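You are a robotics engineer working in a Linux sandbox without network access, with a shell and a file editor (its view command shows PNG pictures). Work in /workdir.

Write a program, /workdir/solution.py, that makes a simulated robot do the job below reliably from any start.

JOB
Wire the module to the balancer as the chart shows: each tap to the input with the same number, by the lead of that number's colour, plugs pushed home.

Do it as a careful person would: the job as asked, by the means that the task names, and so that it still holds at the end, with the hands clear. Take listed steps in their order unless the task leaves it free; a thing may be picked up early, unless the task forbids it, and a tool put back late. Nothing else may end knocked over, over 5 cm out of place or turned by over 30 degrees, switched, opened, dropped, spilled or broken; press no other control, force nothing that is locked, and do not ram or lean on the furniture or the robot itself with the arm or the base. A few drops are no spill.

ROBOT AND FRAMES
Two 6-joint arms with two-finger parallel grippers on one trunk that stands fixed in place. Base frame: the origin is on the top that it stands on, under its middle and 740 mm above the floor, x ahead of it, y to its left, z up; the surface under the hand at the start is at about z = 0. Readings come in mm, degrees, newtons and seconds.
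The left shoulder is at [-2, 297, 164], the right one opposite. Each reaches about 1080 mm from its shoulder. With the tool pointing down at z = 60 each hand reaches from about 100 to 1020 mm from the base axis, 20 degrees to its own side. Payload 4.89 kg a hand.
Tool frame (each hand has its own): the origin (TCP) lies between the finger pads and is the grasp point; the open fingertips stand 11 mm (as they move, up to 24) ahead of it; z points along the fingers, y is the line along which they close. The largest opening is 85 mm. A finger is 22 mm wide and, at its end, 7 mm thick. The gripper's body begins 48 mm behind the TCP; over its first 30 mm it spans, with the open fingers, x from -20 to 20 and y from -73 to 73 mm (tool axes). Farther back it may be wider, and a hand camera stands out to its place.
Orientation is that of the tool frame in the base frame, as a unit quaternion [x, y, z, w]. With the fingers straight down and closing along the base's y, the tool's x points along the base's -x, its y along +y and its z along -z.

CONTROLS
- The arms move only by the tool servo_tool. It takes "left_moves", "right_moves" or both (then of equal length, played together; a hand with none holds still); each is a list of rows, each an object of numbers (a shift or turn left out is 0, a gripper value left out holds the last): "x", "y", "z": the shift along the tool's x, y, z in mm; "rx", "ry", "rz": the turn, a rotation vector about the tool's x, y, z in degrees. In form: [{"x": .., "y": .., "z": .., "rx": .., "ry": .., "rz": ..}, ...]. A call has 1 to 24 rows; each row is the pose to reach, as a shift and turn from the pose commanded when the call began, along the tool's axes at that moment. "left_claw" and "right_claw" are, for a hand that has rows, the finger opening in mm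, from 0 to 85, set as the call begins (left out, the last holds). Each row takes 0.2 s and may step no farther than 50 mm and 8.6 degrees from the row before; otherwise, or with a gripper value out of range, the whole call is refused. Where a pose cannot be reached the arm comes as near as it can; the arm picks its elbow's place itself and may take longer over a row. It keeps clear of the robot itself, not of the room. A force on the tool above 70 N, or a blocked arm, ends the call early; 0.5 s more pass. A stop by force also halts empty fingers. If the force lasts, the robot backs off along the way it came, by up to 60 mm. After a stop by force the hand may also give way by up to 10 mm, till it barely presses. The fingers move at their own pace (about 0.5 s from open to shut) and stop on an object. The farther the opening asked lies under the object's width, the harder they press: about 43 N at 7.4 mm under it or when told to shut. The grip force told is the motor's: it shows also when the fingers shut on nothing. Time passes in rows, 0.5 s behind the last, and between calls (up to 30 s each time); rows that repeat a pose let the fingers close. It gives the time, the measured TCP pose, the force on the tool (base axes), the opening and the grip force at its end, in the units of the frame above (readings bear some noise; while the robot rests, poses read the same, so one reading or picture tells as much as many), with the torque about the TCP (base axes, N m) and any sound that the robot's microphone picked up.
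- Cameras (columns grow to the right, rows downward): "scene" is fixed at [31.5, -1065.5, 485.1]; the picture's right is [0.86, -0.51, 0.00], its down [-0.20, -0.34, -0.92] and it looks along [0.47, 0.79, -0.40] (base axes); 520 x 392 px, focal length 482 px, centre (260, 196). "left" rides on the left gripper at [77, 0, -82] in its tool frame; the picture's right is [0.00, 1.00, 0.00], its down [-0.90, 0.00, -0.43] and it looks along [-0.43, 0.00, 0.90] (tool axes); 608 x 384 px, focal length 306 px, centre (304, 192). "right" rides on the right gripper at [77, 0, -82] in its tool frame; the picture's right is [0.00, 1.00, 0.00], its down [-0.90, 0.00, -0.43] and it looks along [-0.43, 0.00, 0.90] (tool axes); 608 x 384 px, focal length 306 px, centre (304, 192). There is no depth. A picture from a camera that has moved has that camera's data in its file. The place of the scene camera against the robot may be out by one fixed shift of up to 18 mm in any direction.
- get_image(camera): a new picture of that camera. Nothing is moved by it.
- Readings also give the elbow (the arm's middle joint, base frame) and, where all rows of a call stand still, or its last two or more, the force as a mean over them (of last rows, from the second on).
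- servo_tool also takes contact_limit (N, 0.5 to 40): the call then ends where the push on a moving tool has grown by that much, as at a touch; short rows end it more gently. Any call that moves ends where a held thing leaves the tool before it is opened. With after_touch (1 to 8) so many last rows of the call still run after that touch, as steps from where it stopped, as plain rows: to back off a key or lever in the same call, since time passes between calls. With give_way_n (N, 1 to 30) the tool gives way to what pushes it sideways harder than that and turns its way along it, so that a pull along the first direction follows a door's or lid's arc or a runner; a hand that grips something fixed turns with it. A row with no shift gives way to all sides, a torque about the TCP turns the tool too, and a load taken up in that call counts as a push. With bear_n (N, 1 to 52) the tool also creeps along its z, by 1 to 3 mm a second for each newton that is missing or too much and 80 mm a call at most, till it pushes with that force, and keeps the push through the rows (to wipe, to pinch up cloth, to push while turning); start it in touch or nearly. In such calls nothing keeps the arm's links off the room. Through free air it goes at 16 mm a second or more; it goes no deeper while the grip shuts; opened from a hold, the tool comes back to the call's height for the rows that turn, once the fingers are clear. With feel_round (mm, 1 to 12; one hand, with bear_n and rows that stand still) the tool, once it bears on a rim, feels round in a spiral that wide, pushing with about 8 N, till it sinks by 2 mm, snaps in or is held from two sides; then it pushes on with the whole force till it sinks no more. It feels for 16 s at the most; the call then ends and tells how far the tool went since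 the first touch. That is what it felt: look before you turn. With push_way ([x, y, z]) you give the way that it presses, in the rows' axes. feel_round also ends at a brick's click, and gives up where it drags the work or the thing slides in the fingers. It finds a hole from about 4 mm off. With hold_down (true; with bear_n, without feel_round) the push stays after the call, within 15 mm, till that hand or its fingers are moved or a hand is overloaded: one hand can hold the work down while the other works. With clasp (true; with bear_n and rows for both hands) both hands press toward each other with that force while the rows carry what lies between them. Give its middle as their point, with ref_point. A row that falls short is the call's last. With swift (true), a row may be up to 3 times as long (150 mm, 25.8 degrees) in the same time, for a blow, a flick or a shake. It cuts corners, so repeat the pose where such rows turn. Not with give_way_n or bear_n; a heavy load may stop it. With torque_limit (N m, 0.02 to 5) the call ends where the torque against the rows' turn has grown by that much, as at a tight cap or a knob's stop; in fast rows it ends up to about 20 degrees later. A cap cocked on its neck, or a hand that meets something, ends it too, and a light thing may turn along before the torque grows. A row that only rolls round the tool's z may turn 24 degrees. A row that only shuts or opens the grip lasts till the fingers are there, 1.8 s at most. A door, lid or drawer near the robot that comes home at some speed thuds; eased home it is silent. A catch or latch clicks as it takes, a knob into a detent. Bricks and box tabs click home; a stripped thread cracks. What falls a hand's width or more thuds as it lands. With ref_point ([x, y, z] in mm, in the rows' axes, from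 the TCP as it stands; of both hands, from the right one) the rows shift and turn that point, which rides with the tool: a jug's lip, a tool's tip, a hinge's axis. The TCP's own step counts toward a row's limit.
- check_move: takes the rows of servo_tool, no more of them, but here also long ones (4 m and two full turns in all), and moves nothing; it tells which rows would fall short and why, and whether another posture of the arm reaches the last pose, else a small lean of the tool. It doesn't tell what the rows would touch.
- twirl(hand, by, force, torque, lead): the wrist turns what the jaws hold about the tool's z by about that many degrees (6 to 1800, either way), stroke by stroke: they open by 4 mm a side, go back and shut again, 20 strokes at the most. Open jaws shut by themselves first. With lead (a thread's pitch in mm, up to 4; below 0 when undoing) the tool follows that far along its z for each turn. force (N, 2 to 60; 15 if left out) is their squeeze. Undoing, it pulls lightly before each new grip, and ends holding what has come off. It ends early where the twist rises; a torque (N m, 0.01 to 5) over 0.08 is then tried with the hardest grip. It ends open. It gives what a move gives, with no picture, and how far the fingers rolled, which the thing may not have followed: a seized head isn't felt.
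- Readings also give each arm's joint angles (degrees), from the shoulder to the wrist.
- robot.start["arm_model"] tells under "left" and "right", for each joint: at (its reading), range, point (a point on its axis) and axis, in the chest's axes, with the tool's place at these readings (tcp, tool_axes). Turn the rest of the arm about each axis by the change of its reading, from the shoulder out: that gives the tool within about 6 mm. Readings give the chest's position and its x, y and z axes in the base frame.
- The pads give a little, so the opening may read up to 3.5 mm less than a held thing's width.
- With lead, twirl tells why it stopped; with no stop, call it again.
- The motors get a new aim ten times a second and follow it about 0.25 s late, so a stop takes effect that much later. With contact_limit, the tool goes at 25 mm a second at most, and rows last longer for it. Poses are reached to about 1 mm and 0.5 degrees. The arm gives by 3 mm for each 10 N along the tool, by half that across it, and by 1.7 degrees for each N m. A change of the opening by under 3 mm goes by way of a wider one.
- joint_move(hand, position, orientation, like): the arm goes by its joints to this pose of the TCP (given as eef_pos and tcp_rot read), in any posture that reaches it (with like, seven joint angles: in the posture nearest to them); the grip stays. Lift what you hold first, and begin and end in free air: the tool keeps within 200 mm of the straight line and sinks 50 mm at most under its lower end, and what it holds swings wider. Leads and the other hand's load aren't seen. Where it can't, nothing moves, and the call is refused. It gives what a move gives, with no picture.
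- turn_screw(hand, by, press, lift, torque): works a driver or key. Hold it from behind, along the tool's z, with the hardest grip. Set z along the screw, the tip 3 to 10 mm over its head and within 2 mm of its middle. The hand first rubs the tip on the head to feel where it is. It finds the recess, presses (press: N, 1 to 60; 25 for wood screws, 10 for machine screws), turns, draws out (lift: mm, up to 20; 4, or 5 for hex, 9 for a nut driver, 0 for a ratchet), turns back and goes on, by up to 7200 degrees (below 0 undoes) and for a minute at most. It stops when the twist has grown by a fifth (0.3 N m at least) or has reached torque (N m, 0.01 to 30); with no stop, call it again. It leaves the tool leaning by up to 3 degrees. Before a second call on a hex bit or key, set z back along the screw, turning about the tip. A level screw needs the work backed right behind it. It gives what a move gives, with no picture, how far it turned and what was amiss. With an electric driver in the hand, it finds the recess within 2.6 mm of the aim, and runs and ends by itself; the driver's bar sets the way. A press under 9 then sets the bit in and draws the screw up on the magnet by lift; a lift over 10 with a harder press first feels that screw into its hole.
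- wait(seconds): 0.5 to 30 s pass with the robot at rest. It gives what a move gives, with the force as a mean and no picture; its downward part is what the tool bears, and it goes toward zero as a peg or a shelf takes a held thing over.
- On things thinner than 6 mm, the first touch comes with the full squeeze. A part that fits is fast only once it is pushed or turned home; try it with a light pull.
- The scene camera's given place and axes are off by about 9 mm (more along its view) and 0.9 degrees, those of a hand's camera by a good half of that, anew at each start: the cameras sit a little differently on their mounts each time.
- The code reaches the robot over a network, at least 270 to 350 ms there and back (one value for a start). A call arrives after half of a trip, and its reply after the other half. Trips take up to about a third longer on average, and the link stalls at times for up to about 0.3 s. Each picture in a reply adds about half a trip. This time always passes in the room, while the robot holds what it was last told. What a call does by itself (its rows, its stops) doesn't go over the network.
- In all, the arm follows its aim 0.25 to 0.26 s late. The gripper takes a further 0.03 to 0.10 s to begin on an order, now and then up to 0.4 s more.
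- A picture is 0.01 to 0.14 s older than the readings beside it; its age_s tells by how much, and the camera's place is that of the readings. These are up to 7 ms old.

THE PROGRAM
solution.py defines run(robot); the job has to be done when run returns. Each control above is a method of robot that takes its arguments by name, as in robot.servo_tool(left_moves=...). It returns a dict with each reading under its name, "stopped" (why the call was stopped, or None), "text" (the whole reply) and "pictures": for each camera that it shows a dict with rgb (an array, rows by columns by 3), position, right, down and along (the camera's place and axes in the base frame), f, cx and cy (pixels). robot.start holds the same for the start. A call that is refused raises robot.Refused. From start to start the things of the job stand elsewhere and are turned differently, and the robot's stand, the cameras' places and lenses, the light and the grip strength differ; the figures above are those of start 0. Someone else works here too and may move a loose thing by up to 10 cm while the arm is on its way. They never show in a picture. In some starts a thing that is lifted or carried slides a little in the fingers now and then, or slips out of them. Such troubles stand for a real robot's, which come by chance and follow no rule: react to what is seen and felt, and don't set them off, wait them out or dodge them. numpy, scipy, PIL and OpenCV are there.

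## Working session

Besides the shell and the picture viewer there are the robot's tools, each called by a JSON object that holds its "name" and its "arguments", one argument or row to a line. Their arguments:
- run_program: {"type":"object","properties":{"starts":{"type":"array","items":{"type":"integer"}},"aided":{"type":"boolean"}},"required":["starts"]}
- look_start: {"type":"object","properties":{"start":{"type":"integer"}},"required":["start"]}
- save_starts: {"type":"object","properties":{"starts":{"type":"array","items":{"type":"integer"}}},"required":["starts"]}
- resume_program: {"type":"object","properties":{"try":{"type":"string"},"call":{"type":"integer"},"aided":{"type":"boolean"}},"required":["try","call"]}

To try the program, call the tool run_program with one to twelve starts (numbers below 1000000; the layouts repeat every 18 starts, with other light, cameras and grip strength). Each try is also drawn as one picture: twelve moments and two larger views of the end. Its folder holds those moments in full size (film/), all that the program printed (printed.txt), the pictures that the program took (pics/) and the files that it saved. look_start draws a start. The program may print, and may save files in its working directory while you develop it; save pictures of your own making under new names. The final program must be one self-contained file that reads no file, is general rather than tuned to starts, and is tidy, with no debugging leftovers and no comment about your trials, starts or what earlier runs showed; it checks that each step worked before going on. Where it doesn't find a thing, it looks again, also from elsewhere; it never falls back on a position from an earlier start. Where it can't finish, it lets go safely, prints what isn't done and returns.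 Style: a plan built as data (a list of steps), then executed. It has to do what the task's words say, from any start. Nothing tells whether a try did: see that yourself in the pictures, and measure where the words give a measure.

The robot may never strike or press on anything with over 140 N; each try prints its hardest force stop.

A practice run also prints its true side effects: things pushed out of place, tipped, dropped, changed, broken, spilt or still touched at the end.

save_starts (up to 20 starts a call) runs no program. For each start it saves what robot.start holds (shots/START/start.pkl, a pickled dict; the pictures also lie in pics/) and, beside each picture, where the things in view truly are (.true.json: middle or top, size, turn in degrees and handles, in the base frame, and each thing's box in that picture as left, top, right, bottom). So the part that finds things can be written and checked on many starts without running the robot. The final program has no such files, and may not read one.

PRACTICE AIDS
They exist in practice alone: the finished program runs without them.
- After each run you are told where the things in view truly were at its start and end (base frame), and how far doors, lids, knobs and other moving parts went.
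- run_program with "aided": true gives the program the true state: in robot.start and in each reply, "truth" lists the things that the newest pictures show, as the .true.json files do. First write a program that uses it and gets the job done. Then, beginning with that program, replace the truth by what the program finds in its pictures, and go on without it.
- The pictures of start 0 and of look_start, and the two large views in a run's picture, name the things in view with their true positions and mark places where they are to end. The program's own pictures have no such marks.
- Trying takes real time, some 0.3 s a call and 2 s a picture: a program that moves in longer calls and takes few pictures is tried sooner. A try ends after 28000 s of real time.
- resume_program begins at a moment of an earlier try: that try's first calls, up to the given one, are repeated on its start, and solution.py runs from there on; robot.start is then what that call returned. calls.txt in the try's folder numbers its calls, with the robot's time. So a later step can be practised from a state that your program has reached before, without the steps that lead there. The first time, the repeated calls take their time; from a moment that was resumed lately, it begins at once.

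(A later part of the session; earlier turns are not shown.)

```bash
cd /workdir; cat src/p2_*.py src/p7_*.py
```

```text
# ---------------------------------------------------------------- moving

STEP_MM, STEP_DEGREES = 46.0, 8.3
SWIFT_MM, SWIFT_DEGREES = 75.0, 17.0
LEASH, CARRY_LIMIT = 335.0, 9.0
PARKING = {hand: [pose([x, SIDE[hand] * y, z], DOWN) for x, y, z in
                  ((400, 370, 380), (400, 520, 380), (430, 220, 400), (370, 380, 580), (330, 660, 560), (200, 200, 580),
                   (130, 760, 480))]
           for hand in HANDS}
Load = namedtuple("Load", "clearance anchor leash")


def straight(A, B, step=STEP_MM):
    """Poses on the straight line from A (left out) to B."""
    count = int(max(distance(A[:3, 3], B[:3, 3]) / step, angle_between(A, B) / STEP_DEGREES)) + 1
    swing = Rotation.from_matrix(A[:3, :3].T @ B[:3, :3]).as_rotvec()
    return [pose(A[:3, 3] + t * (B[:3, 3] - A[:3, 3]), A[:3, :3] @ Rotation.from_rotvec(t * swing).as_matrix())
            for t in np.arange(1, count + 1) / count]


def sweep(a, b):
    """Roughly how far the hand moves between two sets of joint angles."""
    return np.linalg.norm((a - b) * JOINT_SWEEP, axis=-1)


def joint_line(a, b, step=22.0):
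    return np.linspace(a, b, int(sweep(a, b) / step) + 2)[1:]


def joint_path(hand, a, b, step, degrees):
    """Poses of the tool, at most so far apart, as the joints turn evenly from a (left out) to b."""
    poses = place_tool(hand, np.linspace(a, b, 21))
    longest = max(np.linalg.norm(np.diff(poses[:, :3, 3], axis=0), axis=1).max() / step,
                  angle_between(poses[1:], poses[:-1]).max() / degrees)
    return list(place_tool(hand, np.linspace(a, b, int(20 * longest) + 2)[1:]))


def explore(start, goal, allowed, patience, random):
    """Joint angles that lead from start to goal in allowed lines, found by growing a tree from each; or None."""
    trees = [[[start]], [[goal]]]
    for count in range(patience):
        branches, own = {}, count % 2
        target = trees[own][random.integers(len(trees[own]))][-1]
        target = target + random.normal(size=6) * random.choice([25, 60, 130, 260]) / JOINT_SWEEP
        for k in (own, 1 - own):
            branch = trees[k][sweep(np.array([branch[-1] for branch in trees[k]]), target).argmin()]
            line = joint_line(branch[-1], target)
            free = np.cumprod(allowed(line)).sum()
            if free == len(line) or free > 2:
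                target = line[-1] if free == len(line) else line[free - 2]
                branches[k] = branch + [target]
                trees[k].append(branches[k])
            if k not in branches:
                break
        else:
            if free == len(line):
                stops = branches[0] + branches[1][-2::-1]
                kept = [0]
                while kept[-1] < len(stops) - 1:
                    kept.append(next(k for k in range(len(stops) - 1, 0, -1)
                                     if k == kept[-1] + 1 or allowed(joint_line(stops[kept[-1]], stops[k])).all()))
                return [stops[k] for k in kept]
    return None


class Rig:
    """The two arms: their readings, and moves that keep clear of the room and of each other."""

    def __init__(self, robot):
        self.robot = robot
        self.solids, self.loose, self.aside, self.loads, self.mat = [], [], {}, {}, {}
        self.at, self.opening, self.force = {}, {}, {}
        self.heard, self.stopped, self.peak_force, self.random = [], None, 0.0, np.random.default_rng(0)
        self.mount = {hand: (np.eye(4), np.zeros(3)) for hand in HANDS}
        self.read(robot.start)
        self.aim = dict(self.at)

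    def read(self, reply):
        for hand in HANDS:
            axes = Rotation.from_quat(reply[hand + "_tcp_rot"]).as_matrix()
            self.at[hand] = pose(reply[hand + "_eef_pos"] + self.mount[hand][1], axes)
            self.opening[hand] = reply[hand + "_grip_width"]
            self.force[hand] = np.array(reply[hand + "_wrist_force"])

    def adopt(self, mounts):
        """Take over each camera's place on its hand and each arm's shift against the bench."""
        for hand in HANDS:
            change = mounts[hand][1] - self.mount[hand][1]
            self.at[hand], self.aim[hand] = shifted(self.at[hand], change), shifted(self.aim[hand], change)
        self.mount = mounts

    def times_heard(self, sound):
        return sum(line.count(sound) for line in self.heard)

    def picture(self, hand):
        return View(hand, self.robot.get_image(camera=hand)["pictures"][hand], self)

    def play(self, paths, claws=None, **options):
        """Run the hands along their lists of poses.  True if they came to the ends."""
        count = max(len(path) for path in paths.values())
        paths = {hand: list(path) + [path[-1]] * (count - len(path)) for hand, path in paths.items()}
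        arguments = {hand + "_claw": float(opening) for hand, opening in (claws or {}).items()}
        first = 0
        while first < count:
            last = first + 1
            while last < min(count, first + 24) and all(
                    angle_between(self.aim[hand], path[last]) < 165 for hand, path in paths.items()):
                last += 1
            for hand, path in paths.items():
                arguments[hand + "_moves"] = [self.row(inverse(self.aim[hand]) @ T) for T in path[first:last]]
            try:
                reply = self.robot.servo_tool(**arguments, **options)
            except self.robot.Refused as refusal:
                raise Trouble(f"a move was refused: {refusal}")
            self.read(reply)
            self.heard += [line for line in reply["text"].splitlines() if line.startswith("heard")]
            self.stopped = reply["stopped"]
            self.peak_force = max([self.peak_force, *map(float, re.findall(r"limit at (\d+)", self.stopped or ""))])
            arrived = self.stopped is None
            for hand, path in paths.items():
                at, goal = self.at[hand], path[last - 1]
                off = max(distance(at[:3, 3], goal[:3, 3]) - 0.5 * np.linalg.norm(self.force[hand]), 3 * angle_between(at, goal))
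                arrived &= off < 14
                if self.stopped and angle_between(self.aim[hand], goal) < 1 and angle_between(at, goal) < 2:
                    self.aim[hand] = pose(at[:3, 3], goal[:3, :3])
                else:
                    short = off > 4 or f"{hand} hand out of reach" in reply["text"]
                    self.aim[hand] = at if self.stopped or short or "bear_n" in options else goal
            if not arrived:
                return False
            arguments, first = {}, last
        return True

    @staticmethod
    def row(T):
        values = np.concatenate([T[:3, 3], Rotation.from_matrix(T[:3, :3]).as_rotvec(degrees=True)])
        return dict(zip(("x", "y", "z", "rx", "ry", "rz"), map(float, values)))

    def line(self, hand, goal, step=STEP_MM, **options):
        return self.play({hand: straight(self.aim[hand], goal, step)}, **options)

    def settle(self, hand, goal, tolerance, limit):
        """Go to the goal and nudge the hand till its readings agree.  False if it touched something."""
        if not self.line(hand, goal, contact_limit=limit):
            return False
        for _ in range(5):
            error = carry(goal, [0, 0, 35]) - carry(self.at[hand], [0, 0, 35])
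            if np.linalg.norm(error - 0.6 * goal[:3, 2] * (error @ goal[:3, 2])) < tolerance:
                break
            if not self.line(hand, shifted(self.aim[hand], 0.65 * error), contact_limit=limit):
                return False
        return True

    def claw(self, hand, opening):
        self.play({hand: [self.aim[hand]]}, {hand: opening})
        return self.opening[hand]

    def furnish(self, solids, loose):
        """Take note of what the arms must not touch, and of the spaces where loose leads and plugs may be."""
        self.solids, self.loose = solids, loose
        for hand in HANDS:
            parked = [posture(hand, T, 85) for T in PARKING[hand][3:6]]
            self.aside[hand] = [arm for arm in parked if room_gap(arm, solids, 8)[0] > 0]

    def gap(self, hand, poses, opening, margin=8.0, other=None):
        """For each pose, the room to spare; the other arm stands as given, or else makes way as best it can."""
        own = posture(hand, poses, opening)
        apart = np.max([arms_gap(own, arm) for arm in ([other] if other else self.aside[OTHER[hand]])], axis=0)
        return np.min([room_gap(own, self.solids, margin), self_gap(own), apart, own.slack], axis=0)

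    def headroom(self, hand, poses, opening):
        """For each pose, how far the hand is above the space where loose leads and plugs may be."""
        own = posture(hand, poses, opening)
        return np.min([(space.gap(own.hand) - own.radii).min(axis=1) for space in self.loose], axis=0)

    def standing(self, hand):
        return posture(hand, self.aim[hand], self.opening[hand])

    def corridor(self, hand, goal, opening):
        """A test of joint angles on the way to the goal: clear of all things, above the loose leads except at
        the ends, and within reach of a held lead's other end."""
        other, load = self.standing(OTHER[hand]), self.loads.get(hand, Load(0.0, None, 0.0))
        ends = np.array([self.aim[hand], goal])
        end_joints, end_headroom = solve_arm(hand, ends)[0], self.headroom(hand, ends, opening)
        cramped = min(self.gap(hand, ends[0], opening, -2, other)[0] - 1.5, 0)

        def allowed(joints):
            poses, away = place_tool(hand, joints), sweep(joints[:, None], end_joints)
            good = self.gap(hand, poses, opening, np.minimum(0.1 * away.min(axis=1) - 2, 8), other) >= cramped * (away[:, 0] < 200)
            aside = np.linalg.norm(poses[:, None, :2, 3] - ends[:, :2, 3], axis=2)
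            good &= self.headroom(hand, poses, opening) > np.minimum((end_headroom + 1.5 * aside - 12).min(axis=1), load.clearance - 6)
            if load.anchor is not None:
                leash = max(load.leash, distance(ends[0, :3, 3], load.anchor) + 15)
                good &= np.linalg.norm(poses[:, :3, 3] - load.anchor, axis=1) < leash
            return good

        return allowed

    def route(self, hand, goal, opening, patience):
        """A clear path to the goal: up, across and down if that will do, or else any that can be found."""
        allowed, clearance = self.corridor(hand, goal, opening), self.loads[hand].clearance if hand in self.loads else 0
        first, last = solve_arm(hand, [self.aim[hand], goal])[0]
        if not allowed(last[None])[0] or distance(place_tool(hand, last[None])[0], goal) > 0.1:
            return None
        ends = []
        for T in (self.aim[hand], goal):
            raised = [shifted(T, UP * by) for by in range(0, 260, 10)]
            ends.append(raised[np.argmax(self.headroom(hand, raised, opening) > clearance + 2)])
        top = max(T[2, 3] for T in ends)
        for way in [ends] + [[shifted(T, UP * (top + rise - T[2, 3])) for T in ends] for rise in (0, 30, 80)]:
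            stops = [first, *solve_arm(hand, way)[0], last]
            if allowed(np.vstack([joint_line(a, b) for a, b in itertools.pairwise(stops)])).all():
                break
        else:
            stops = explore(first, last, allowed, patience, self.random)
        if stops is None:
            return None
        steps = (STEP_MM, STEP_DEGREES) if hand in self.loads else (SWIFT_MM, SWIFT_DEGREES)
        legs = [joint_path(hand, a, b, *steps) for a, b in itertools.pairwise(stops) if sweep(a, b) > 0.01] or [[goal]]
        return [T for leg in legs for T in leg + leg[-1:] * (hand not in self.loads)]

    def go(self, hand, goal, patience, claw=None):
        """Go to the goal if there is a route: swiftly with an empty hand, feeling for a caught lead with a full one."""
        early = claw is not None and claw < self.opening[hand] + 2
        path = self.route(hand, goal, claw if early else self.opening[hand], patience)
        if path is None:
            return False
        manner = {"contact_limit": CARRY_LIMIT} if hand in self.loads else {"swift": True}
        arrived = self.play({hand: path}, {hand: claw} if early else None, **manner)
        if self.stopped:
            raise Trouble(f"the {hand} hand was stopped on its way")
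        if arrived and claw is not None and not early:
            self.claw(hand, claw)
        return arrived

    def travel(self, hand, goal, claw=None):
        """Take the hand to the goal; the other hand, if it is empty, makes way."""
        other = OTHER[hand]
        fixed = self.standing(other) if other in self.loads else None
        if self.gap(hand, goal, self.opening[hand] if claw is None else claw, -2, fixed)[0] > 0:
            for patience in (0, 100, 250):
                if patience > 100 and not self.loads:
                    self.park(hand, [self.aim[other]])
                if patience and fixed is None:
                    line = joint_line(*solve_arm(hand, [self.aim[hand], goal])[0], 120)
                    self.park(other, [*place_tool(hand, line), shifted(goal, UP * 80)])
                if self.go(hand, goal, patience, claw):
                    return
        raise NoWay(f"the {hand} hand finds no clear way")

    def park(self, hand, wanted):
        """Take an empty hand well away from the poses that are wanted for the other one."""
        other = posture(OTHER[hand], wanted, 85)
        places = [self.aim[hand]] + [T for T in PARKING[hand] if self.gap(hand, T, 85)[0] > 0]
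        merit = np.array([min(arms_gap(posture(hand, T, 85), other).min(), 120)
                          - 0.04 * distance(T[:3, 3], self.aim[hand][:3, 3]) for T in places])
        for k in itertools.takewhile(lambda k: k > 0, np.argsort(-merit)[:4]):
            if self.go(hand, places[k], 80):
                return


# ---------------------------------------------------------------- grasps

TIP = fingertip(0)
WIDTHS = {"top": (11.3, 14.0), "pin": (2.6, 5.2), "body": (10.5, 19.0), "lead": (0.7, 7.5),
          "sides": (11.3, 16.0), "length": (45.0, 52.0), "ends": (29.0, 36.0)}
OPENINGS, SHUT_TO = {"sides": 26, "length": 58, "ends": 40}, {"sides": 4, "length": 40, "ends": 22}
GRID = (np.indices((12, 12)).reshape(2, -1).T - 5.5) / 6
FACES = {kind: [np.insert(GRID, axis, side, axis=1) * BODY for side in (-1, 1)] for kind, axis in (("sides", 1), ("ends", 2))}
FACES["length"] = [FACES["ends"][0], np.insert(4 * GRID, 2, PIN_TIP, axis=1)]
Grasp = namedtuple("Grasp", "merit kind hand T opening")
Course = namedtuple("Course", "far_end start bend")


def clutter(views, T, colour, reach):
    """Points on leads and other plugs within reach of this plug, and which of them have its colour."""
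    shape = (reach + 1, reach + 1, reach // 3 + 15)
    corner = np.array([T[0, 3] - reach, T[1, 3] - reach, max(T[2, 3] - shape[2], 2)])
    cells = np.indices(shape, np.int16).reshape(3, -1).T
    parts = [Box(T, 2 * BODY + 2), Box(T @ pose([0, 0, 25]), [6, 6, 21])]
    for view in views:
        painted = view.shares[..., :BACKDROP].max(axis=2) > 50
        cells = np.vstack([some[view.sample(painted, view.project(corner + 2 * some)) | ~view.sees(corner + 2 * some, 0)]
                           for some in np.array_split(cells, len(cells) // 50000 + 1)])
    alive, votes = np.ones((len(cells), 8), bool), np.zeros((len(cells), 8), np.int8)
    for view in views:
        points = corner + 2 * cells
        shares = view.shares[..., :8].copy()
        shares[..., PAINT_INDEX["yellow"]] += view.shares[..., PAINT_INDEX["gold"]]
        shares = cv2.morphologyEx(shares, cv2.MORPH_OPEN, np.ones((3, 3), np.uint8))
        pixels = view.project(points)
        body, pin = (part.hit(view.eye, points - view.eye)[0] for part in parts)
        seen = view.sees(points, 0) & (np.minimum(body, pin) > 1)
        alive &= ~seen[:, None] | (view.sample(shares, pixels) > 100)
        telling = np.tile(seen[:, None], 8)
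        telling[:, PAINT_INDEX["white"]] &= np.isinf(view.sample(view.known_depth, pixels))
        telling[:, PAINT_INDEX["yellow"]] &= np.isinf(pin)
        telling[:, PAINT_INDEX[colour]] &= np.isinf(body)
        cells, alive, votes = (a[alive.any(axis=1)] for a in (cells, alive, votes + telling))
    points = corner + 2.0 * cells
    alive &= (votes >= 2) & (np.min([part.gap(points) for part in parts], axis=0) > 2)[:, None]
    for flags in alive.T:
        grid = np.zeros(shape, bool)
        grid[tuple(cells[flags].T)] = True
        lumps = ndimage.label(grid, np.ones((3, 3, 3)))[0][tuple(cells[flags].T)]
        flags[flags] = np.bincount(lumps)[lumps] >= 16
    return points[alive.any(axis=1)], alive[alive.any(axis=1), PAINT_INDEX[colour]]


def lead_course(T, lead, far_end):
    """Where the plug's lead ends, its bearing a little way from the plug, and the angle between the two."""
    here, way = carry(T, LEAD_ROOT), T[:3, 0]
    for _ in range(7):
        offsets = lead - here
        lengths = np.linalg.norm(offsets, axis=1)
        ahead = offsets[(lengths > 6) & (lengths < 14) & (offsets @ way > 0.4 * lengths)]
        if len(ahead) >= 3:
            here, way = here + ahead.mean(axis=0), unit(ahead.mean(axis=0))
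    run = (here - T[:3, 3] + 50 * way) * [1, 1, 0]
    start = bearing(run) if np.linalg.norm(run) > 25 else heading(T)
    if far_end is None:
        far_end = T[:3, 3] + turn(UP, start) @ [250, 0, 0]
    return Course(far_end, start, wrapped(start - bearing(far_end - T[:3, 3])))


def reaching(point, z, x, depth):
    """The tool pose whose fingertips reach this far past the point."""
    return pose(point + (depth - TIP) * unit(z), frame(z, x))


def top_grips(pitches=(0,), depths=(24,)):
    """Grips from behind on the narrow sides of the body, as tool poses in the plug's frame."""
    return [reaching(np.array([0, 0, depth - 11 * abs(np.sin(np.radians(pitch))) - BODY[2]]), turn([0, 1, 0], pitch) @ UP,
                     np.array([side, 0.0, 0.0]), 0) for side in (-1, 1) for pitch in pitches for depth in depths]


def off_the_mat(tool, opening):
    """The tool pose, drawn back as far as it takes for the fingertips to clear the mat, and how far that is."""
    lowest = carry(tool, finger_points(opening))[:, 2].min()
    by = max(0.9 - lowest, 0) / max(-tool[2, 2], 0.1)
    return backed(tool, by), by


def grasp_options(T, lead, leaning):
    """Ways to take a plug, as (kind, tool pose, opening, cost); lead holds points on its lead."""
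    pin, options = T[:3, 2], []
    for grip in top_grips((0, -16, 16, -32, 32), (24, 18, 14)):
        cost = 2.5 * (grip[0, 0] > 0) + 5 * abs(grip[0, 2]) + 0.2 * abs(grip[2, 3] + 16)
        options += [("top", T @ grip, opening, cost + 0.2 * (23 - opening)) for opening in (23, 19)]
    if abs(pin[2]) < 0.8:
        square, upright = frame(pin, -UP)[:, 0], np.degrees(np.arcsin(pin[2]))
        for roll, pitch in itertools.product((0, -12, 12, -25, 25, -40, 40), (0, upright, -14, 14, -28, 28)):
            z = turn(pin, roll) @ turn(np.cross(pin, square), pitch) @ square
            for along, depth, opening in itertools.product((29, 31, 33), (3.5, 7), (17, 11)):
                tool, _ = off_the_mat(reaching(carry(T, [0, 0, along]), z, -pin, depth), opening)
                held = carry(inverse(tool) @ T, PIN_POINTS)
                hold = np.sort(np.minimum(TIP - held[:, 2], 5) * (np.abs(held[:, 0]) < 11.5))[-4:]
                if hold.min() > 1.6:
                    options.append(("pin", tool, opening, 6 + 0.04 * abs(pitch) + 0.5 * (along - 29) - 0.8 * hold.mean()
                                    + 0.25 * (17 - opening)))
    for axis, along, side, lean in itertools.product((0, 1), (0, -9), (-1, 1), (0, -30, 30)):
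        if abs(T[2, axis]) < 0.6 and (axis, along) != (0, 0):
            z = turn(T[:3, axis], lean) @ frame(T[:3, axis], -UP)[:, 0]
            tool, by = off_the_mat(reaching(carry(T, [0, 0, along]), z, side * np.cross(T[:3, axis], z), 5), 25)
            options += [("body", backed(tool, more), 25, 11 + 0.3 * (by + more)) for more in (0, 3) if by + more < 6]
    boot = carry(T, LEAD_ROOT)
    leans = [-UP] + [turn(UP, yaw) @ turn([0, 1, 0], 28) @ -UP for yaw in range(0, 360, 90) if leaning]
    _, firsts = np.unique(lead // 9, axis=0, return_index=True)
    for point in lead[firsts]:
        near = lead[np.linalg.norm(lead - point, axis=1) < 9]
        if len(near) >= 10:
            point = near.mean(axis=0)
            _, extent, (way, *_) = np.linalg.svd(near - point, full_matrices=False)
            if extent[1] < 0.55 * extent[0]:
                for side, z, (depth, opening) in itertools.product((-1, 1), leans, ((9, 19), (7, 13), (3, 13))):
                    if abs(z @ way) < 0.8:
                        tool, by = off_the_mat(reaching(point, z, side * way, depth), opening)
                        cost = 12.5 + 0.06 * distance(point, boot) - 0.3 * (depth - by) - 0.1 * (opening - 13)
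                        options.append(("lead", tool, opening, cost))
    return options


def face_options(T, kind, places, least):
    """Ways to close on two opposite faces of a plug, covering at least these shares of them.

    The places are those of the fingertips: how far aside of the second face's middle, and how far past it."""
    faces, options = carry(T, FACES[kind]), []
    first, second = faces.mean(axis=1)
    square, tip = unit(second - first), fingertip(distance(first, second))
    for closing in (square, unit(square * [1, 1, 0.5]), turn(UP, -10) @ square, turn(UP, 10) @ square):
        middle = second + closing * ((first - second) @ closing) / 2
        for lean, side, (aside, depth) in itertools.product(range(-48, 49, 12), (-1, 1), places):
            z = turn(closing, lean) @ frame(closing, -UP)[:, 0]
            x = side * np.cross(closing, z)
            tool = reaching(middle + aside * x, z, x, depth + TIP - tip)
            local = carry(inverse(tool), faces)
            cover = np.mean((np.abs(local[..., 0]) < 11) & (local[..., 2] < tip), axis=1)
            if all(cover > least) and carry(tool, finger_points(round(distance(first, second))))[:, 2].min() > 0:
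                options.append((kind, tool, OPENINGS[kind], 90 * (1 - closing @ square) - 25 * min(*cover, 0.75) + 5 * (kind != "sides")))
    return options


def freeing_options(T):
    """Ways to take a plug whose boot points into a strip: by its narrow sides, by its whole length, or by its body's ends."""
    return (face_options(T, "sides", list(itertools.product((0, -4, 4), (1, 4, 7, 10))), 0.42)
            + face_options(T, "length", list(itertools.product((0, -3.5, 3.5, -7, 7), (4, 7))), (0.4, 0.85))
            + face_options(T, "ends", [(aside, -2) for aside in (0, -4, 4, -7, 7)], 0.2))


@functools.cache
def finger_points(opening):
    """Points on the outside of both fingers (tool frame)."""
    cells = np.array(list(itertools.product((-1, 0, 1), (-1, 1), (-0.3, 0.3, 0.7, 1))))
    points = np.vstack([middle + cells * size / 2 for middle, size in list(finger_blocks(opening))[:2]])
    return np.vstack([points, points * [1, -1, 1]])


def rank_grasps(rig, T, options, points, own, most=300):
    """Those of the ways to take this plug that the hands can make, the best first; points lie on what is in the way."""
    things = [solid for solid in rig.solids if solid.gap(T[:3, 3]) < 200]
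    plug = carry(T, np.vstack([np.mgrid[-1:1.1:0.5, -1:1.1:0.5, -1:1.1:0.25].reshape(3, -1).T * BODY, BOOT_POINTS[:4]]))
    rated = []
    apart = ~own | (Box(T @ pose([12, 0, BOOT_AT]), [16, 4, 4]).gap(points) > 5)
    points, own = points[apart], own[apart]
    for kind, tool, opening, cost in options:
        slant = np.degrees(np.arccos(np.clip(-tool[2, 2], -1, 1)))
        fingers = carry(tool, finger_points(opening))
        room = min([thing.gap(fingers).min() for thing in things] + [9])
        if slant > 52 or fingers[:, 2].min() < 0.6 or room < 0.8:
            continue
        back = inverse(tool)
        widths = {"pin": (4, opening), "lead": (4, opening), "sides": (opening,)}.get(kind, ())
        if any(hand_gap(carry(back, plug), width).min() < 1.2 for width in widths):
            continue
        local = carry(back, points)
        local, same = (a[(np.abs(local[:, 0]) < 19) & (local[:, 2] < TIP + 4)] for a in (local, own))
        if kind == "lead":
            local = local[~same | (np.abs(local[:, 1]) > 5)]
        gaps = np.sort(np.append(hand_gap(local, opening), [9] * 5))
        caught = (np.abs(local[:, 0]) < 11.5) & (np.abs(local[:, 1]) < opening / 2) & (local[:, 2] < TIP - 0.5)
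        caught &= np.abs(local[:, 1]) > SHUT_TO.get(kind, 0) / 2 + 2 * (kind in ("length", "ends")) - 0.1
        merit = np.clip(gaps[4], 0, 3) + 1.2 * min(room, 3) - cost - 0.07 * slant
        merit -= 7 * min(np.sum(gaps < 0) / 25, 1.5) + 13 * min(caught.sum() / 16, 1)
        rated.append((merit, kind, tool, opening))
    rated = sorted(rated, key=lambda option: -option[0])
    grasps = []
    for hand, kind in itertools.product(HANDS, WIDTHS):
        best = [option for option in rated if option[1] == kind][:most]
        if best:
            tools = np.array([option[2] for option in best])
            opening = OPENINGS.get(kind, 20)
            clear = np.all([rig.gap(hand, tools @ pose([0, 0, -by]), opening, -1) > 0 for by in (0, 25, 60)], axis=0)
            far = 0.004 * distance(T[:3, 3], SHOULDER * [1, -SIDE[hand], 0])
            grasps += [Grasp(merit - far, kind, hand, tool, opening)
                       for (merit, _, tool, opening), ok in zip(best, clear) if ok]
    return sorted(grasps, key=lambda grasp: -grasp.merit)
```

```bash
cd /workdir; cat src/p6_*.py; cat hooks.py; cat cw.py vv.py lg.py
```

```text
# ---------------------------------------------------------------- plugs

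# A plug's frame: the origin is in the middle of its body, z runs along the pin and x along the lead's boot.
BODY = np.array([7.5, 6.5, 16.0])
PIN_LENGTH, PIN_TIP, BOOT_AT = 18.0, 34.0, 8.0
PIN_POINTS = np.array([[0, 0, z] for z in np.linspace(18, 32.5, 6)])
BOOT_POINTS = np.array([[x, 0, BOOT_AT] for x in np.linspace(9, 21.5, 6)])
LEAD_ROOT, BOOT_END = np.array([17.0, 0.0, BOOT_AT]), np.array([20.0, 0.0, BOOT_AT])
OUTLINE = np.vstack([Box(np.eye(4), 2 * BODY - 1.4).corners(), LEAD_ROOT, UP * PIN_TIP])
LOOK_ALIKE_TURNS = [pose(axes=turn([1, 0, 0], flip) @ turn(UP, roll)) for flip in (0, 180) for roll in (0, 90, 180, 270)]


def body_samples():
    """Points on the three faces and nine edges that an eye on the plug's positive side sees, with axis and extent."""
    cells = [(np.arange(count) + 0.5) / count * 2 - 1 for count in (4, 4, 8)]
    faces, edges = [], []
    for axis in range(3):
        grid = list(itertools.product(*(cells[k] if k != axis else [1] for k in range(3))))
        area = 4 * BODY.prod() / BODY[axis] / len(grid)
        faces += [(*np.multiply(point, BODY - 0.3), axis, area) for point in grid]
        for signs in ((1, 1), (1, -1), (-1, 1)):
            length = 1.7 * BODY[axis] / len(cells[axis]) * (0.5 if signs == (1, 1) else 1)
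            edges += [(*np.insert(np.array(signs, float), axis, 0.85 * t) * (BODY - 0.45), axis, length) for t in cells[axis]]
    return np.array(faces), np.array(edges)


FACE_SAMPLES, EDGE_SAMPLES = body_samples()


class Patch:
    """The part of a view round a point, made ready for scoring poses of a plug of one colour."""

    SIZE, SCALE, DIRECTIONS = 240, 2.0, 12

    def __init__(self, view, colour, point):
        self.view = view
        self.zoom = self.SCALE * view.depth(point) / view.f
        self.origin = self.SIZE / 2 - self.zoom * view.project(point)
        warp = np.column_stack([np.eye(2) * self.zoom, self.origin])

        def cut(image, outside=0.0, flags=cv2.INTER_LINEAR):
            return cv2.warpAffine(image.astype(np.float32), warp, (self.SIZE,) * 2, flags=flags, borderValue=outside)

        self.known_depth = cut(np.minimum(view.known_depth, 1e4), flags=cv2.INTER_NEAREST)
        red, green, blue = np.log(cut(view.rgb * (MAT_PAINT / view.mat), tuple(MAT_PAINT)) + 0.04).transpose(2, 0, 1)
        gold = np.clip(((red + green) / 2 - blue - 0.05) / 0.5, 0, 1) * np.exp(-np.maximum(np.abs(red - green - 0.15) - 0.15, 0) * 6)
        regions = [cut(evidence(view, colour)), gold]
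        self.regions = {blur: [cv2.GaussianBlur(region, (0, 0), blur * self.SCALE * k) for region, k in zip(regions, (1, 0.55))]
                        for blur in (2.4, 1.1)}
        light = cv2.GaussianBlur(cut(np.log(view.rgb + 20.0), (4.5,) * 3), (0, 0), 0.6 * self.SCALE)
        across, down = (cv2.Sobel(light, -1, *order) * (self.SCALE / 8) for order in ((1, 0), (0, 1)))
        angles = np.arange(self.DIRECTIONS) * np.pi / self.DIRECTIONS
        slopes = np.array([np.linalg.norm(np.cos(a) * down - np.sin(a) * across, axis=2) for a in angles], np.float32)
        slopes = np.maximum(slopes - np.roll(slopes, self.DIRECTIONS // 2, axis=0), 0)
        self.edges = (slopes / (slopes + 0.07)).reshape(-1, self.SIZE)

    def score(self, poses, blur, pin=1.0):
        """How well each pose fits, and what a perfect fit would get; both in square mm of the plug's outline."""
        view = self.view
        eye = np.einsum("nji,nj->ni", poses[:, :3, :3], view.eye - poses[:, :3, 3])
        toward, signs = unit(eye), np.where(eye < 0, -1.0, 1.0)[:, None]
        facing, across = np.abs(toward), np.sqrt(np.maximum(1 - toward ** 2, 0))
        stalks = np.vstack([PIN_POINTS, BOOT_POINTS])
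        local = np.concatenate([FACE_SAMPLES[:, :3] * signs, stalks + 0 * signs, EDGE_SAMPLES[:, :3] * signs], axis=1)
        axes = poses[:, :3, :3].transpose(0, 2, 1) @ view.T[:3, :3]
        middle = ((poses[:, :3, 3] - view.eye) @ view.T[:3, :3])[:, None]
        camera = (local @ axes + middle).astype(np.float32)
        pixels = camera[..., :2] / camera[..., 2:] * np.float32(view.f * self.zoom)
        pixels += (view.middle * self.zoom + self.origin).astype(np.float32)
        seen = camera[..., 2] < cv2.remap(self.known_depth, pixels, None, cv2.INTER_NEAREST) + 3

        steps, spread = -stalks / (toward[:, None] + 1e-9), BODY / (facing[:, None] + 1e-9)
        enter, leave = (steps - spread).max(axis=2), (steps + spread).min(axis=2)
        free = enter > leave
        free[:, :6] |= leave[:, :6] < 0
        face_axis, edge_axis = FACE_SAMPLES[:, 3].astype(int), EDGE_SAMPLES[:, 3].astype(int)
        weights = np.concatenate([FACE_SAMPLES[:, 4] * facing[:, face_axis],
                                  free * np.repeat(across[:, [2, 0]] * [30 * pin, 20], 6, axis=1),
                                  2.6 * EDGE_SAMPLES[:, 4] * across[:, edge_axis]], axis=1) * seen

        slant = axes[..., :2] - middle[..., :2] * axes[..., 2:] / middle[..., 2:]
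        direction = np.round(np.arctan2(slant[..., 1], slant[..., 0]) * self.DIRECTIONS / np.pi) % self.DIRECTIONS
        n = len(FACE_SAMPLES)
        pixels[:, n + 12:, 1] += direction[:, edge_axis] * self.SIZE
        own, gold = self.regions[blur]
        values = np.concatenate([cv2.remap(image, np.ascontiguousarray(part), None, cv2.INTER_LINEAR) for image, part in
                                 zip((own, gold, own, self.edges), np.split(pixels, [n, n + 6, n + 12], axis=1))], axis=1)
        along = unit(slant[:, 2]).astype(np.float32)[:, None] * self.SCALE
        aside = along[..., ::-1] * np.float32([1, -1])
        flanks = [cv2.remap(gold, pixels[:, n:n + 6] + k * aside, None, cv2.INTER_LINEAR) for k in (-3.3, -1, 1, 3.3)]
        cap = cv2.remap(gold, pixels[:, n + 5:n + 6] + along * np.float32([[0], [2.8]]), None, cv2.INTER_LINEAR)
        values[:, n:n + 6] = 0.4 * (values[:, n:n + 6] + flanks[1] + flanks[2]) - 0.5 * (flanks[0] + flanks[3]) - 0.2
        values[:, n + 5] += 1.5 * (cap[:, 0] - cap[:, 1]) - 0.7
        values[:, n + 12:] -= 0.15
        return (values * weights).sum(axis=1), 0.75 * weights.sum(axis=1)


def climb(score, poses, spreads, tries, random):
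    """Improve each pose by random steps.  Gives the poses and their scores, best first."""
    best = score(poses)
    for spread in spreads:
        children = jiggled(np.repeat(poses, tries, axis=0), spread, random).reshape(len(poses), tries, 4, 4)
        scores = score(children.reshape(-1, 4, 4)).reshape(len(poses), tries)
        better = scores.max(axis=1) > best
        poses = np.where(better[:, None, None], children[np.arange(len(poses)), scores.argmax(axis=1)], poses)
        best = np.maximum(best, scores.max(axis=1))
    order = np.argsort(-best)
    return poses[order], best[order]


def shrinking(first, last, count, shape=(1, 1, 1, 4, 4, 7)):
    return np.outer(np.geomspace(first, last, count), shape)


Fit = namedtuple("Fit", "T quality lead")


def fit_plug(views, colour, point, things, strips, holes):
    """The pose of the plug near the point, how well it fits (1 is perfect), and its lead over any other pose.

    It keeps out of the things, but its pin may be in one of the holes and its lead may be pinched in a strip."""
    random = np.random.default_rng(1)
    patches = [Patch(view, colour, point) for view in views]
    things, strips = ([box for box in boxes if box.gap(point) < 45] for boxes in (things, strips))
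    holes = holes[np.linalg.norm(holes - point, axis=1) < 50]

    def score(poses, blur=1.1):
        outline = OUTLINE @ poses[:, :3, :3].transpose(0, 2, 1) + poses[:, None, :3, 3]
        gaps = np.min([outline[..., 2]] + [thing.gap(outline) for thing in things], axis=0)
        for hole in holes:
            gaps[np.linalg.norm(outline[:, -1, :2] - hole[:2], axis=1) < 3, -1] = 0
        for strip in strips:
            gaps[strip.gap(outline[:, -2]) < 0, -2] = 0
        sunk = np.maximum(-gaps - 0.8, 0).sum(axis=1)
        return sum(patch.score(poses, blur)[0] for patch in patches) - 6 * len(patches) * sunk

    def rough(poses):
        return score(poses, 2.4)

    poses = np.tile(np.eye(4), (2500, 1, 1))
    poses[:, :3, :3] = Rotation.from_quat(random.normal(size=(2500, 4))).as_matrix()
    poses[:, :3, 3] = point + random.normal(size=(2500, 3)) * 4.5
    upright = [pose(hole + UP * BODY[2], turn(UP, yaw) @ DOWN) for hole in holes for yaw in range(0, 360, 45)]
    poses = np.concatenate([poses[np.argsort(-rough(poses))[:24]], np.reshape(upright, (-1, 4, 4))])
    poses, _ = climb(rough, poses, shrinking(4, 1.5, 6), 10, random)
    poses = np.array([T @ change for T in poses[:3] for change in LOOK_ALIKE_TURNS] + list(poses[3:8]))
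    poses, _ = climb(score, poses, shrinking(2.2, 0.7, 7), 12, random)
    poses = np.array([poses[0] @ change for change in LOOK_ALIKE_TURNS] + list(poses[1:4]))
    poses, scores = climb(score, poses, shrinking(1.2, 0.3, 9), 20, random)
    (T, *_), (best, *_) = climb(score, poses[:2], shrinking(0.6, 0.15, 8), 60, random)
    ideal = sum(patch.score(T[None], 1.1)[1][0] for patch in patches) + 150
    rival = max([s for other, s in zip(poses, scores) if angle_between(other, T) > 45], default=0)
    return Fit(T, best / ideal, (best - rival) / ideal)


PINCHED = {"pin": np.array([[0, 0, 19], [0, 0, 33]]), "top": np.array([[-7, 0, -14], [7, 0, -14], [0, 0, 8]])}


def fit_held(views, colour, tool, grip, kind):
    """The pose of a held plug in the tool's frame, starting from the grip as last known, and how well it fits."""
    random = np.random.default_rng(1)
    patches = [Patch(view, colour, carry(tool @ grip, [0, 0, 9])) for view in views]
    pinched, pin = carry(grip, PINCHED[kind]).mean(axis=0), 8.0 if kind == "top" else 1.0

    def score(grips, blur=1.1):
        points = PINCHED[kind] @ grips[:, :3, :3].transpose(0, 2, 1) + grips[:, None, :3, 3]
        strain = 12 * (points[..., 1] ** 2).sum(axis=1) + 3 * np.linalg.norm(points.mean(axis=1) - pinched, axis=1)
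        strain += 0.5 * angle_between(grips, grip)
        return sum(patch.score(tool @ grips, blur, pin)[0] for patch in patches) - pin * strain

    rolls = range(-165, 181, 15) if kind == "pin" else [0]
    grips = np.array([pose(pinched + [x, 0, z], turn([0, 1, 0], pitch)) @ pose(-pinched) @ grip @ pose(axes=turn(UP, roll))
                      for pitch in range(-48, 49, 8) for roll in rolls for x, z in ((0, 0), (-4, 0), (4, 0), (0, 4), (0, 9))])
    shape = (1, 1, 1, 3, 3, 6) if kind == "pin" else (1, 0.4, 1, 1, 4, 1)
    grips = np.concatenate([grip[None], grips[np.argsort(-score(grips, 2.4))[:9]]])
    grips, _ = climb(score, grips, shrinking(2, 0.5, 8, shape), 20, random)
    (best, *_), _ = climb(score, grips[:2], shrinking(0.6, 0.12, 9, shape), 60, random)
    found, ideal = np.sum([patch.score((tool @ best)[None], 1.1, pin) for patch in patches], axis=0)[:, 0]
    return best, found / (ideal + 100)


import pickle, time, sys
LIMIT = 3600
np.set_printoptions(precision=1, suppress=True, linewidth=200)
LOG = open('log.txt', 'w', buffering=1); STATE = dict(t=0, truth=[], n=0, calls=0, tag='')
def log(*a): print(f"{STATE['t']:.0f}#{STATE['calls']}", *[round(float(x), 2) if isinstance(x, (float, np.floating)) else x for x in a], file=LOG)
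def pack(v, tag):
    d = {k: x for k, x in v.__dict__.items() if k not in ('shares', 'known_depth', 'faces', 'rgb')}; d['png'] = cv2.imencode('.png', v.rgb)[1]; d['tag'] = tag; return d
class Spy:
    def __init__(s, robot): s.robot, s.start, s.Refused = robot, robot.start, robot.Refused
    def __getattr__(s, name):
        def call(**k):
            r = getattr(s.robot, name)(**k); STATE['calls'] += 1; STATE['t'] = r.get('t', STATE['t'])
            if r.get('truth'): STATE['truth'] = r['truth']
            if STATE['t'] > LIMIT: raise TimeoutError
            extra = [l[:230] for l in r['text'].split('\n') if l and not l.startswith(('t:', 'left_', 'right_', 'chest', 'stops so', 'hardest', 'left joints', 'right joints'))]
            if 'out of reach' in r['text']:
                with open('reach.pkl', 'ab') as f: pickle.dump(dict(t=STATE['t'], text=extra, at={h: pose(r[h + '_eef_pos'], Rotation.from_quat(r[h + '_tcp_rot']).as_matrix()) for h in HANDS}, w={h: r[h + '_grip_width'] for h in HANDS}), f)
            if name != 'get_image' and extra:
                h = 'left' if 'left_moves' in k else 'right'
                log('   .', h[0], np.array(r[h + '_eef_pos']), 'F', r[h + '_wrist_force'], 'w', r[h + '_grip_width'], *[e.replace('the force on the tool changed by as much as was asked', 'LIMIT').split('; the commanded')[0] for e in extra])
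            return r
        return call
def true_near(T, colour):
    c = carry(T, [0, 0, 9]); tr = STATE['truth']; tr = tr if isinstance(tr, list) else tr.get('things', [])
    P = [np.array(x['centre']) for x in tr if x['name'].startswith(colour + ' plug')]
    P = [p - c for p in P if distance(p, c) < 25]
    return ('true-est', P[0]) if P else ()
_look = Bench.look
def look(self, hand, T=None):
    v = _look(self, hand, T); v.n = STATE['n']; STATE['n'] += 1
    with open(f'view{v.n:03d}.pkl', 'wb') as f: pickle.dump(dict(pack(v, STATE['tag']), rows=dict(self.rows), t=STATE['t']), f)
    return v
Bench.look = look
_fit_held = fit_held
def fit_held(views, colour, tool, grip, kind):
    g, q = _fit_held(views, colour, tool, grip, kind)
    log('  held', colour, kind, [v.n for v in views], 'q', q, 'tip moved', carry(g, [0, 0, 34]) - carry(grip, [0, 0, 34]), 'deg', angle_between(g, grip), *true_near(tool @ g, colour))
    with open('fits.pkl', 'ab') as f: pickle.dump(dict(what='held', views=[v.n for v in views], colour=colour, tool=tool, grip=grip, kind=kind, T=tool @ g, q=q), f)
    return g, q
_fit_plug = fit_plug
def fit_plug(views, colour, point, things, strips, holes):
    fit = _fit_plug(views, colour, point, things, strips, holes)
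    log('  fit', colour, [v.n for v in views], fit.T[:3, 3], 'q', fit.quality, 'lead', fit.lead, 'pin z', fit.T[2, 2], 'boot z', fit.T[2, 0], 'root', min(s.gap(carry(fit.T, LEAD_ROOT)) for s in strips), *true_near(fit.T, colour))
    with open('fits.pkl', 'ab') as f: pickle.dump(dict(what='fit', views=[v.n for v in views], colour=colour, point=point, T=fit.T, q=fit.quality), f)
    return fit
_furnish = Bench.furnish
def furnish(self):
    _furnish(self); pickle.dump(dict(rows=self.rows, chart=self.chart, mounts=self.rig.mount, mat=self.rig.mat), open('bench.pkl', 'wb'))
Bench.furnish = furnish
def traced(cls, name, show=lambda *a: ()):
    f = getattr(cls, name)
    def g(self, *a):
        STATE['tag'] = name; log(name, *show(self, *a))
        try: return f(self, *a)
        except Trouble as t: log('  TROUBLE in', name, ':', t); raise
    setattr(cls, name, g)
traced(Job, 'locate', lambda s, l: ('=====', l.colour, [k.box for k in s.open_sockets(l)], 'stuck', l.stuck, 'pinched', l.pinched)); traced(Job, 'connect'); traced(Job, 'free')
traced(Job, 'study', lambda s, l, p: (p,))
traced(Handler, 'seize', lambda s, g, T, c, co, a, st=None: (g.kind, g.hand, 'merit', g.merit, 'open', g.opening, 'slant', np.degrees(np.arccos(-g.T[2, 2])), 'wound', int(co.bend), int(wrapped(heading(T) - co.start)), 'anchor', a))
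traced(Handler, 'brush'); traced(Handler, 'lift'); traced(Handler, 'work_free', lambda s, k, w: (carry(inverse(k.T), carry(s.plug(), BOOT_END)), w.way, w.twist, s.rig.opening[s.hold.hand], 'F', s.rig.force[s.hold.hand]))
traced(Handler, 'receive', lambda s, k, g: (s.plug()[:3, 3],)); traced(Handler, 'tow', lambda s, p, side: (p,)); traced(Bench, 'find_module_again')
_shut = Handler.shut
def shut(self, hand, kind): r = _shut(self, hand, kind); r or log('  shut', hand, kind, self.rig.opening[hand]); return r
Handler.shut = shut
_follow = Bench.keep_to_rings
def follow_module(self, views):
    old = self.rows['module'].copy(); r = _follow(self, views); d = (self.rows['module'] - old) * [1, 1, 57.3]
    if not r or np.abs(d).max() > 1: log('  module', r, d)
    return r
Bench.keep_to_rings = follow_module
_label = Bench.label_seen
def label_seen(self, view):
    r = _label(self, view); log('  label', view.n, None if r is None else (r - self.rows['module']) * [1, 1, 57.3]); return r
Bench.label_seen = label_seen
_travel = Rig.travel
def travel(self, hand, goal, claw=None):
    try: return _travel(self, hand, goal, claw)
    except NoWay:
        if hand in self.loads or self.loads:
            log('  noway', hand, goal[:3, 3], 'from', self.aim[hand][:3, 3])
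            with open('noway.pkl', 'ab') as f: pickle.dump(dict(t=STATE['t'], hand=hand, goal=goal, claw=claw, aim=dict(self.aim), opening=dict(self.opening), loads={h: tuple(l) for h, l in self.loads.items()}), f)
        raise
Rig.travel = travel
traced(Handler, 'hand_over'); traced(Handler, 'insert', lambda s, k: (k,)); traced(Handler, 'put_down', lambda s, p, o: (p,)); traced(Handler, 'give_up')
_press = Handler.press
def press(self, k): r = _press(self, k); log('press', k, r, 'HIGH' if r > HOME_WITHIN else 'MISSING' if r < -3.5 else ''); return r
Handler.press = press
_push = Handler.push_in
def push_in(self, home): n = self.rig.times_heard('snap'); _push(self, home); log('  pushed', self.height(home), 'snap', self.rig.times_heard('snap') - n, 'F', self.rig.force[self.hold.hand][2], 'boot', int(heading(home)), 'winding', int(self.hold.winding(self.rig.at[self.hold.hand])[0]), 'view', self.bench.look(self.hold.hand).n if self.height(home) > HOME_WITHIN else '')
_gauge = Handler.gauge
def gauge(self, k, home): g = self.hold.grip; r = _gauge(self, k, home); log('  gauge', r, (self.hold.grip - g)[2, 3]); return r
Handler.gauge = gauge
_up = Handler.comes_up
def comes_up(self, w, f): r = _up(self, w, f); log('  comes up', r, 'w', self.rig.opening[self.hold.hand]); return r
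Handler.comes_up = comes_up
Handler.push_in = push_in
_run = run
def run(robot):
    try: _run(Spy(robot))
    except TimeoutError: print('dev time limit')
    finally: import resource; log('cpu', time.process_time(), 'MB', resource.getrusage(0).ru_maxrss // 1000)
def print(*a, file=None, _print=print, **k):
    if file is None:
        log('PRINT', *a)
        if not a[0].startswith('wire lead'): _print(*a)
    else: _print(*a, file=file, **k)
"""cw.py COLS MM run:x,y,z:n,n,n ...  crops round a point"""
import sys
from dv import *
ims=[];lab=[]
for a in sys.argv[3:]:
    name,p,ns=a.split(':'); name=name if '_' in name else open('cur').read().strip()+'_start'+name
    r=Run(name); p=np.array([float(x) for x in p.split(',')])
    for n in ns.split(','):
        v=r.view(int(n),False); ims.append(crop(v,v.rgb,p,float(sys.argv[2]),260)[0]); lab.append(f"{name} v{n}")
sheet(ims,'v/a.png',int(sys.argv[1]),1,lab)
import sys; sys.path.insert(0,'/workdir')
from dv import *
ims=[];lab=[]
for a in sys.argv[3:]:
    s,ns=a.split(':'); r=Run(s if '_' in s else open('/workdir/cur').read().strip()+'_start'+s)
    for n in ns.split(','): ims.append(r.view(int(n),False).rgb); lab.append(s+' v'+n)
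sheet(ims,'/workdir/v/a.png',int(sys.argv[1]),float(sys.argv[2]),lab)
import sys,re,glob
f=glob.glob(f'/workdir/runs/*{sys.argv[1]}/log.txt')[0]; a,b=(int(sys.argv[2]),int(sys.argv[3])) if len(sys.argv)>3 else (0,1e9)
last=""
for l in open(f):
    m=re.match(r'(\d+)#',l)
    if not m or not a<=int(m[1])<=b or 'TROUBLE in connect' in l and '-c' not in sys.argv and last==l.split(' : ')[-1]: continue
    last=l.split(' : ')[-1]
    l=re.sub(r'\s+',' ',l).replace('[ ','[').replace(' ]',']').replace('Socket(box=','').replace('number=','').replace('stopped in row','row').replace(' (left hand)','').replace(' (right hand)','').replace('TROUBLE in','!!').replace('tip moved','tip').replace('true-est','te').replace('anchor None','').replace("'",'')
    l=re.sub(r'(?<![\d.])(-?\d{2,})\.\d*',r'\1',l)
    print(l[:200])
```

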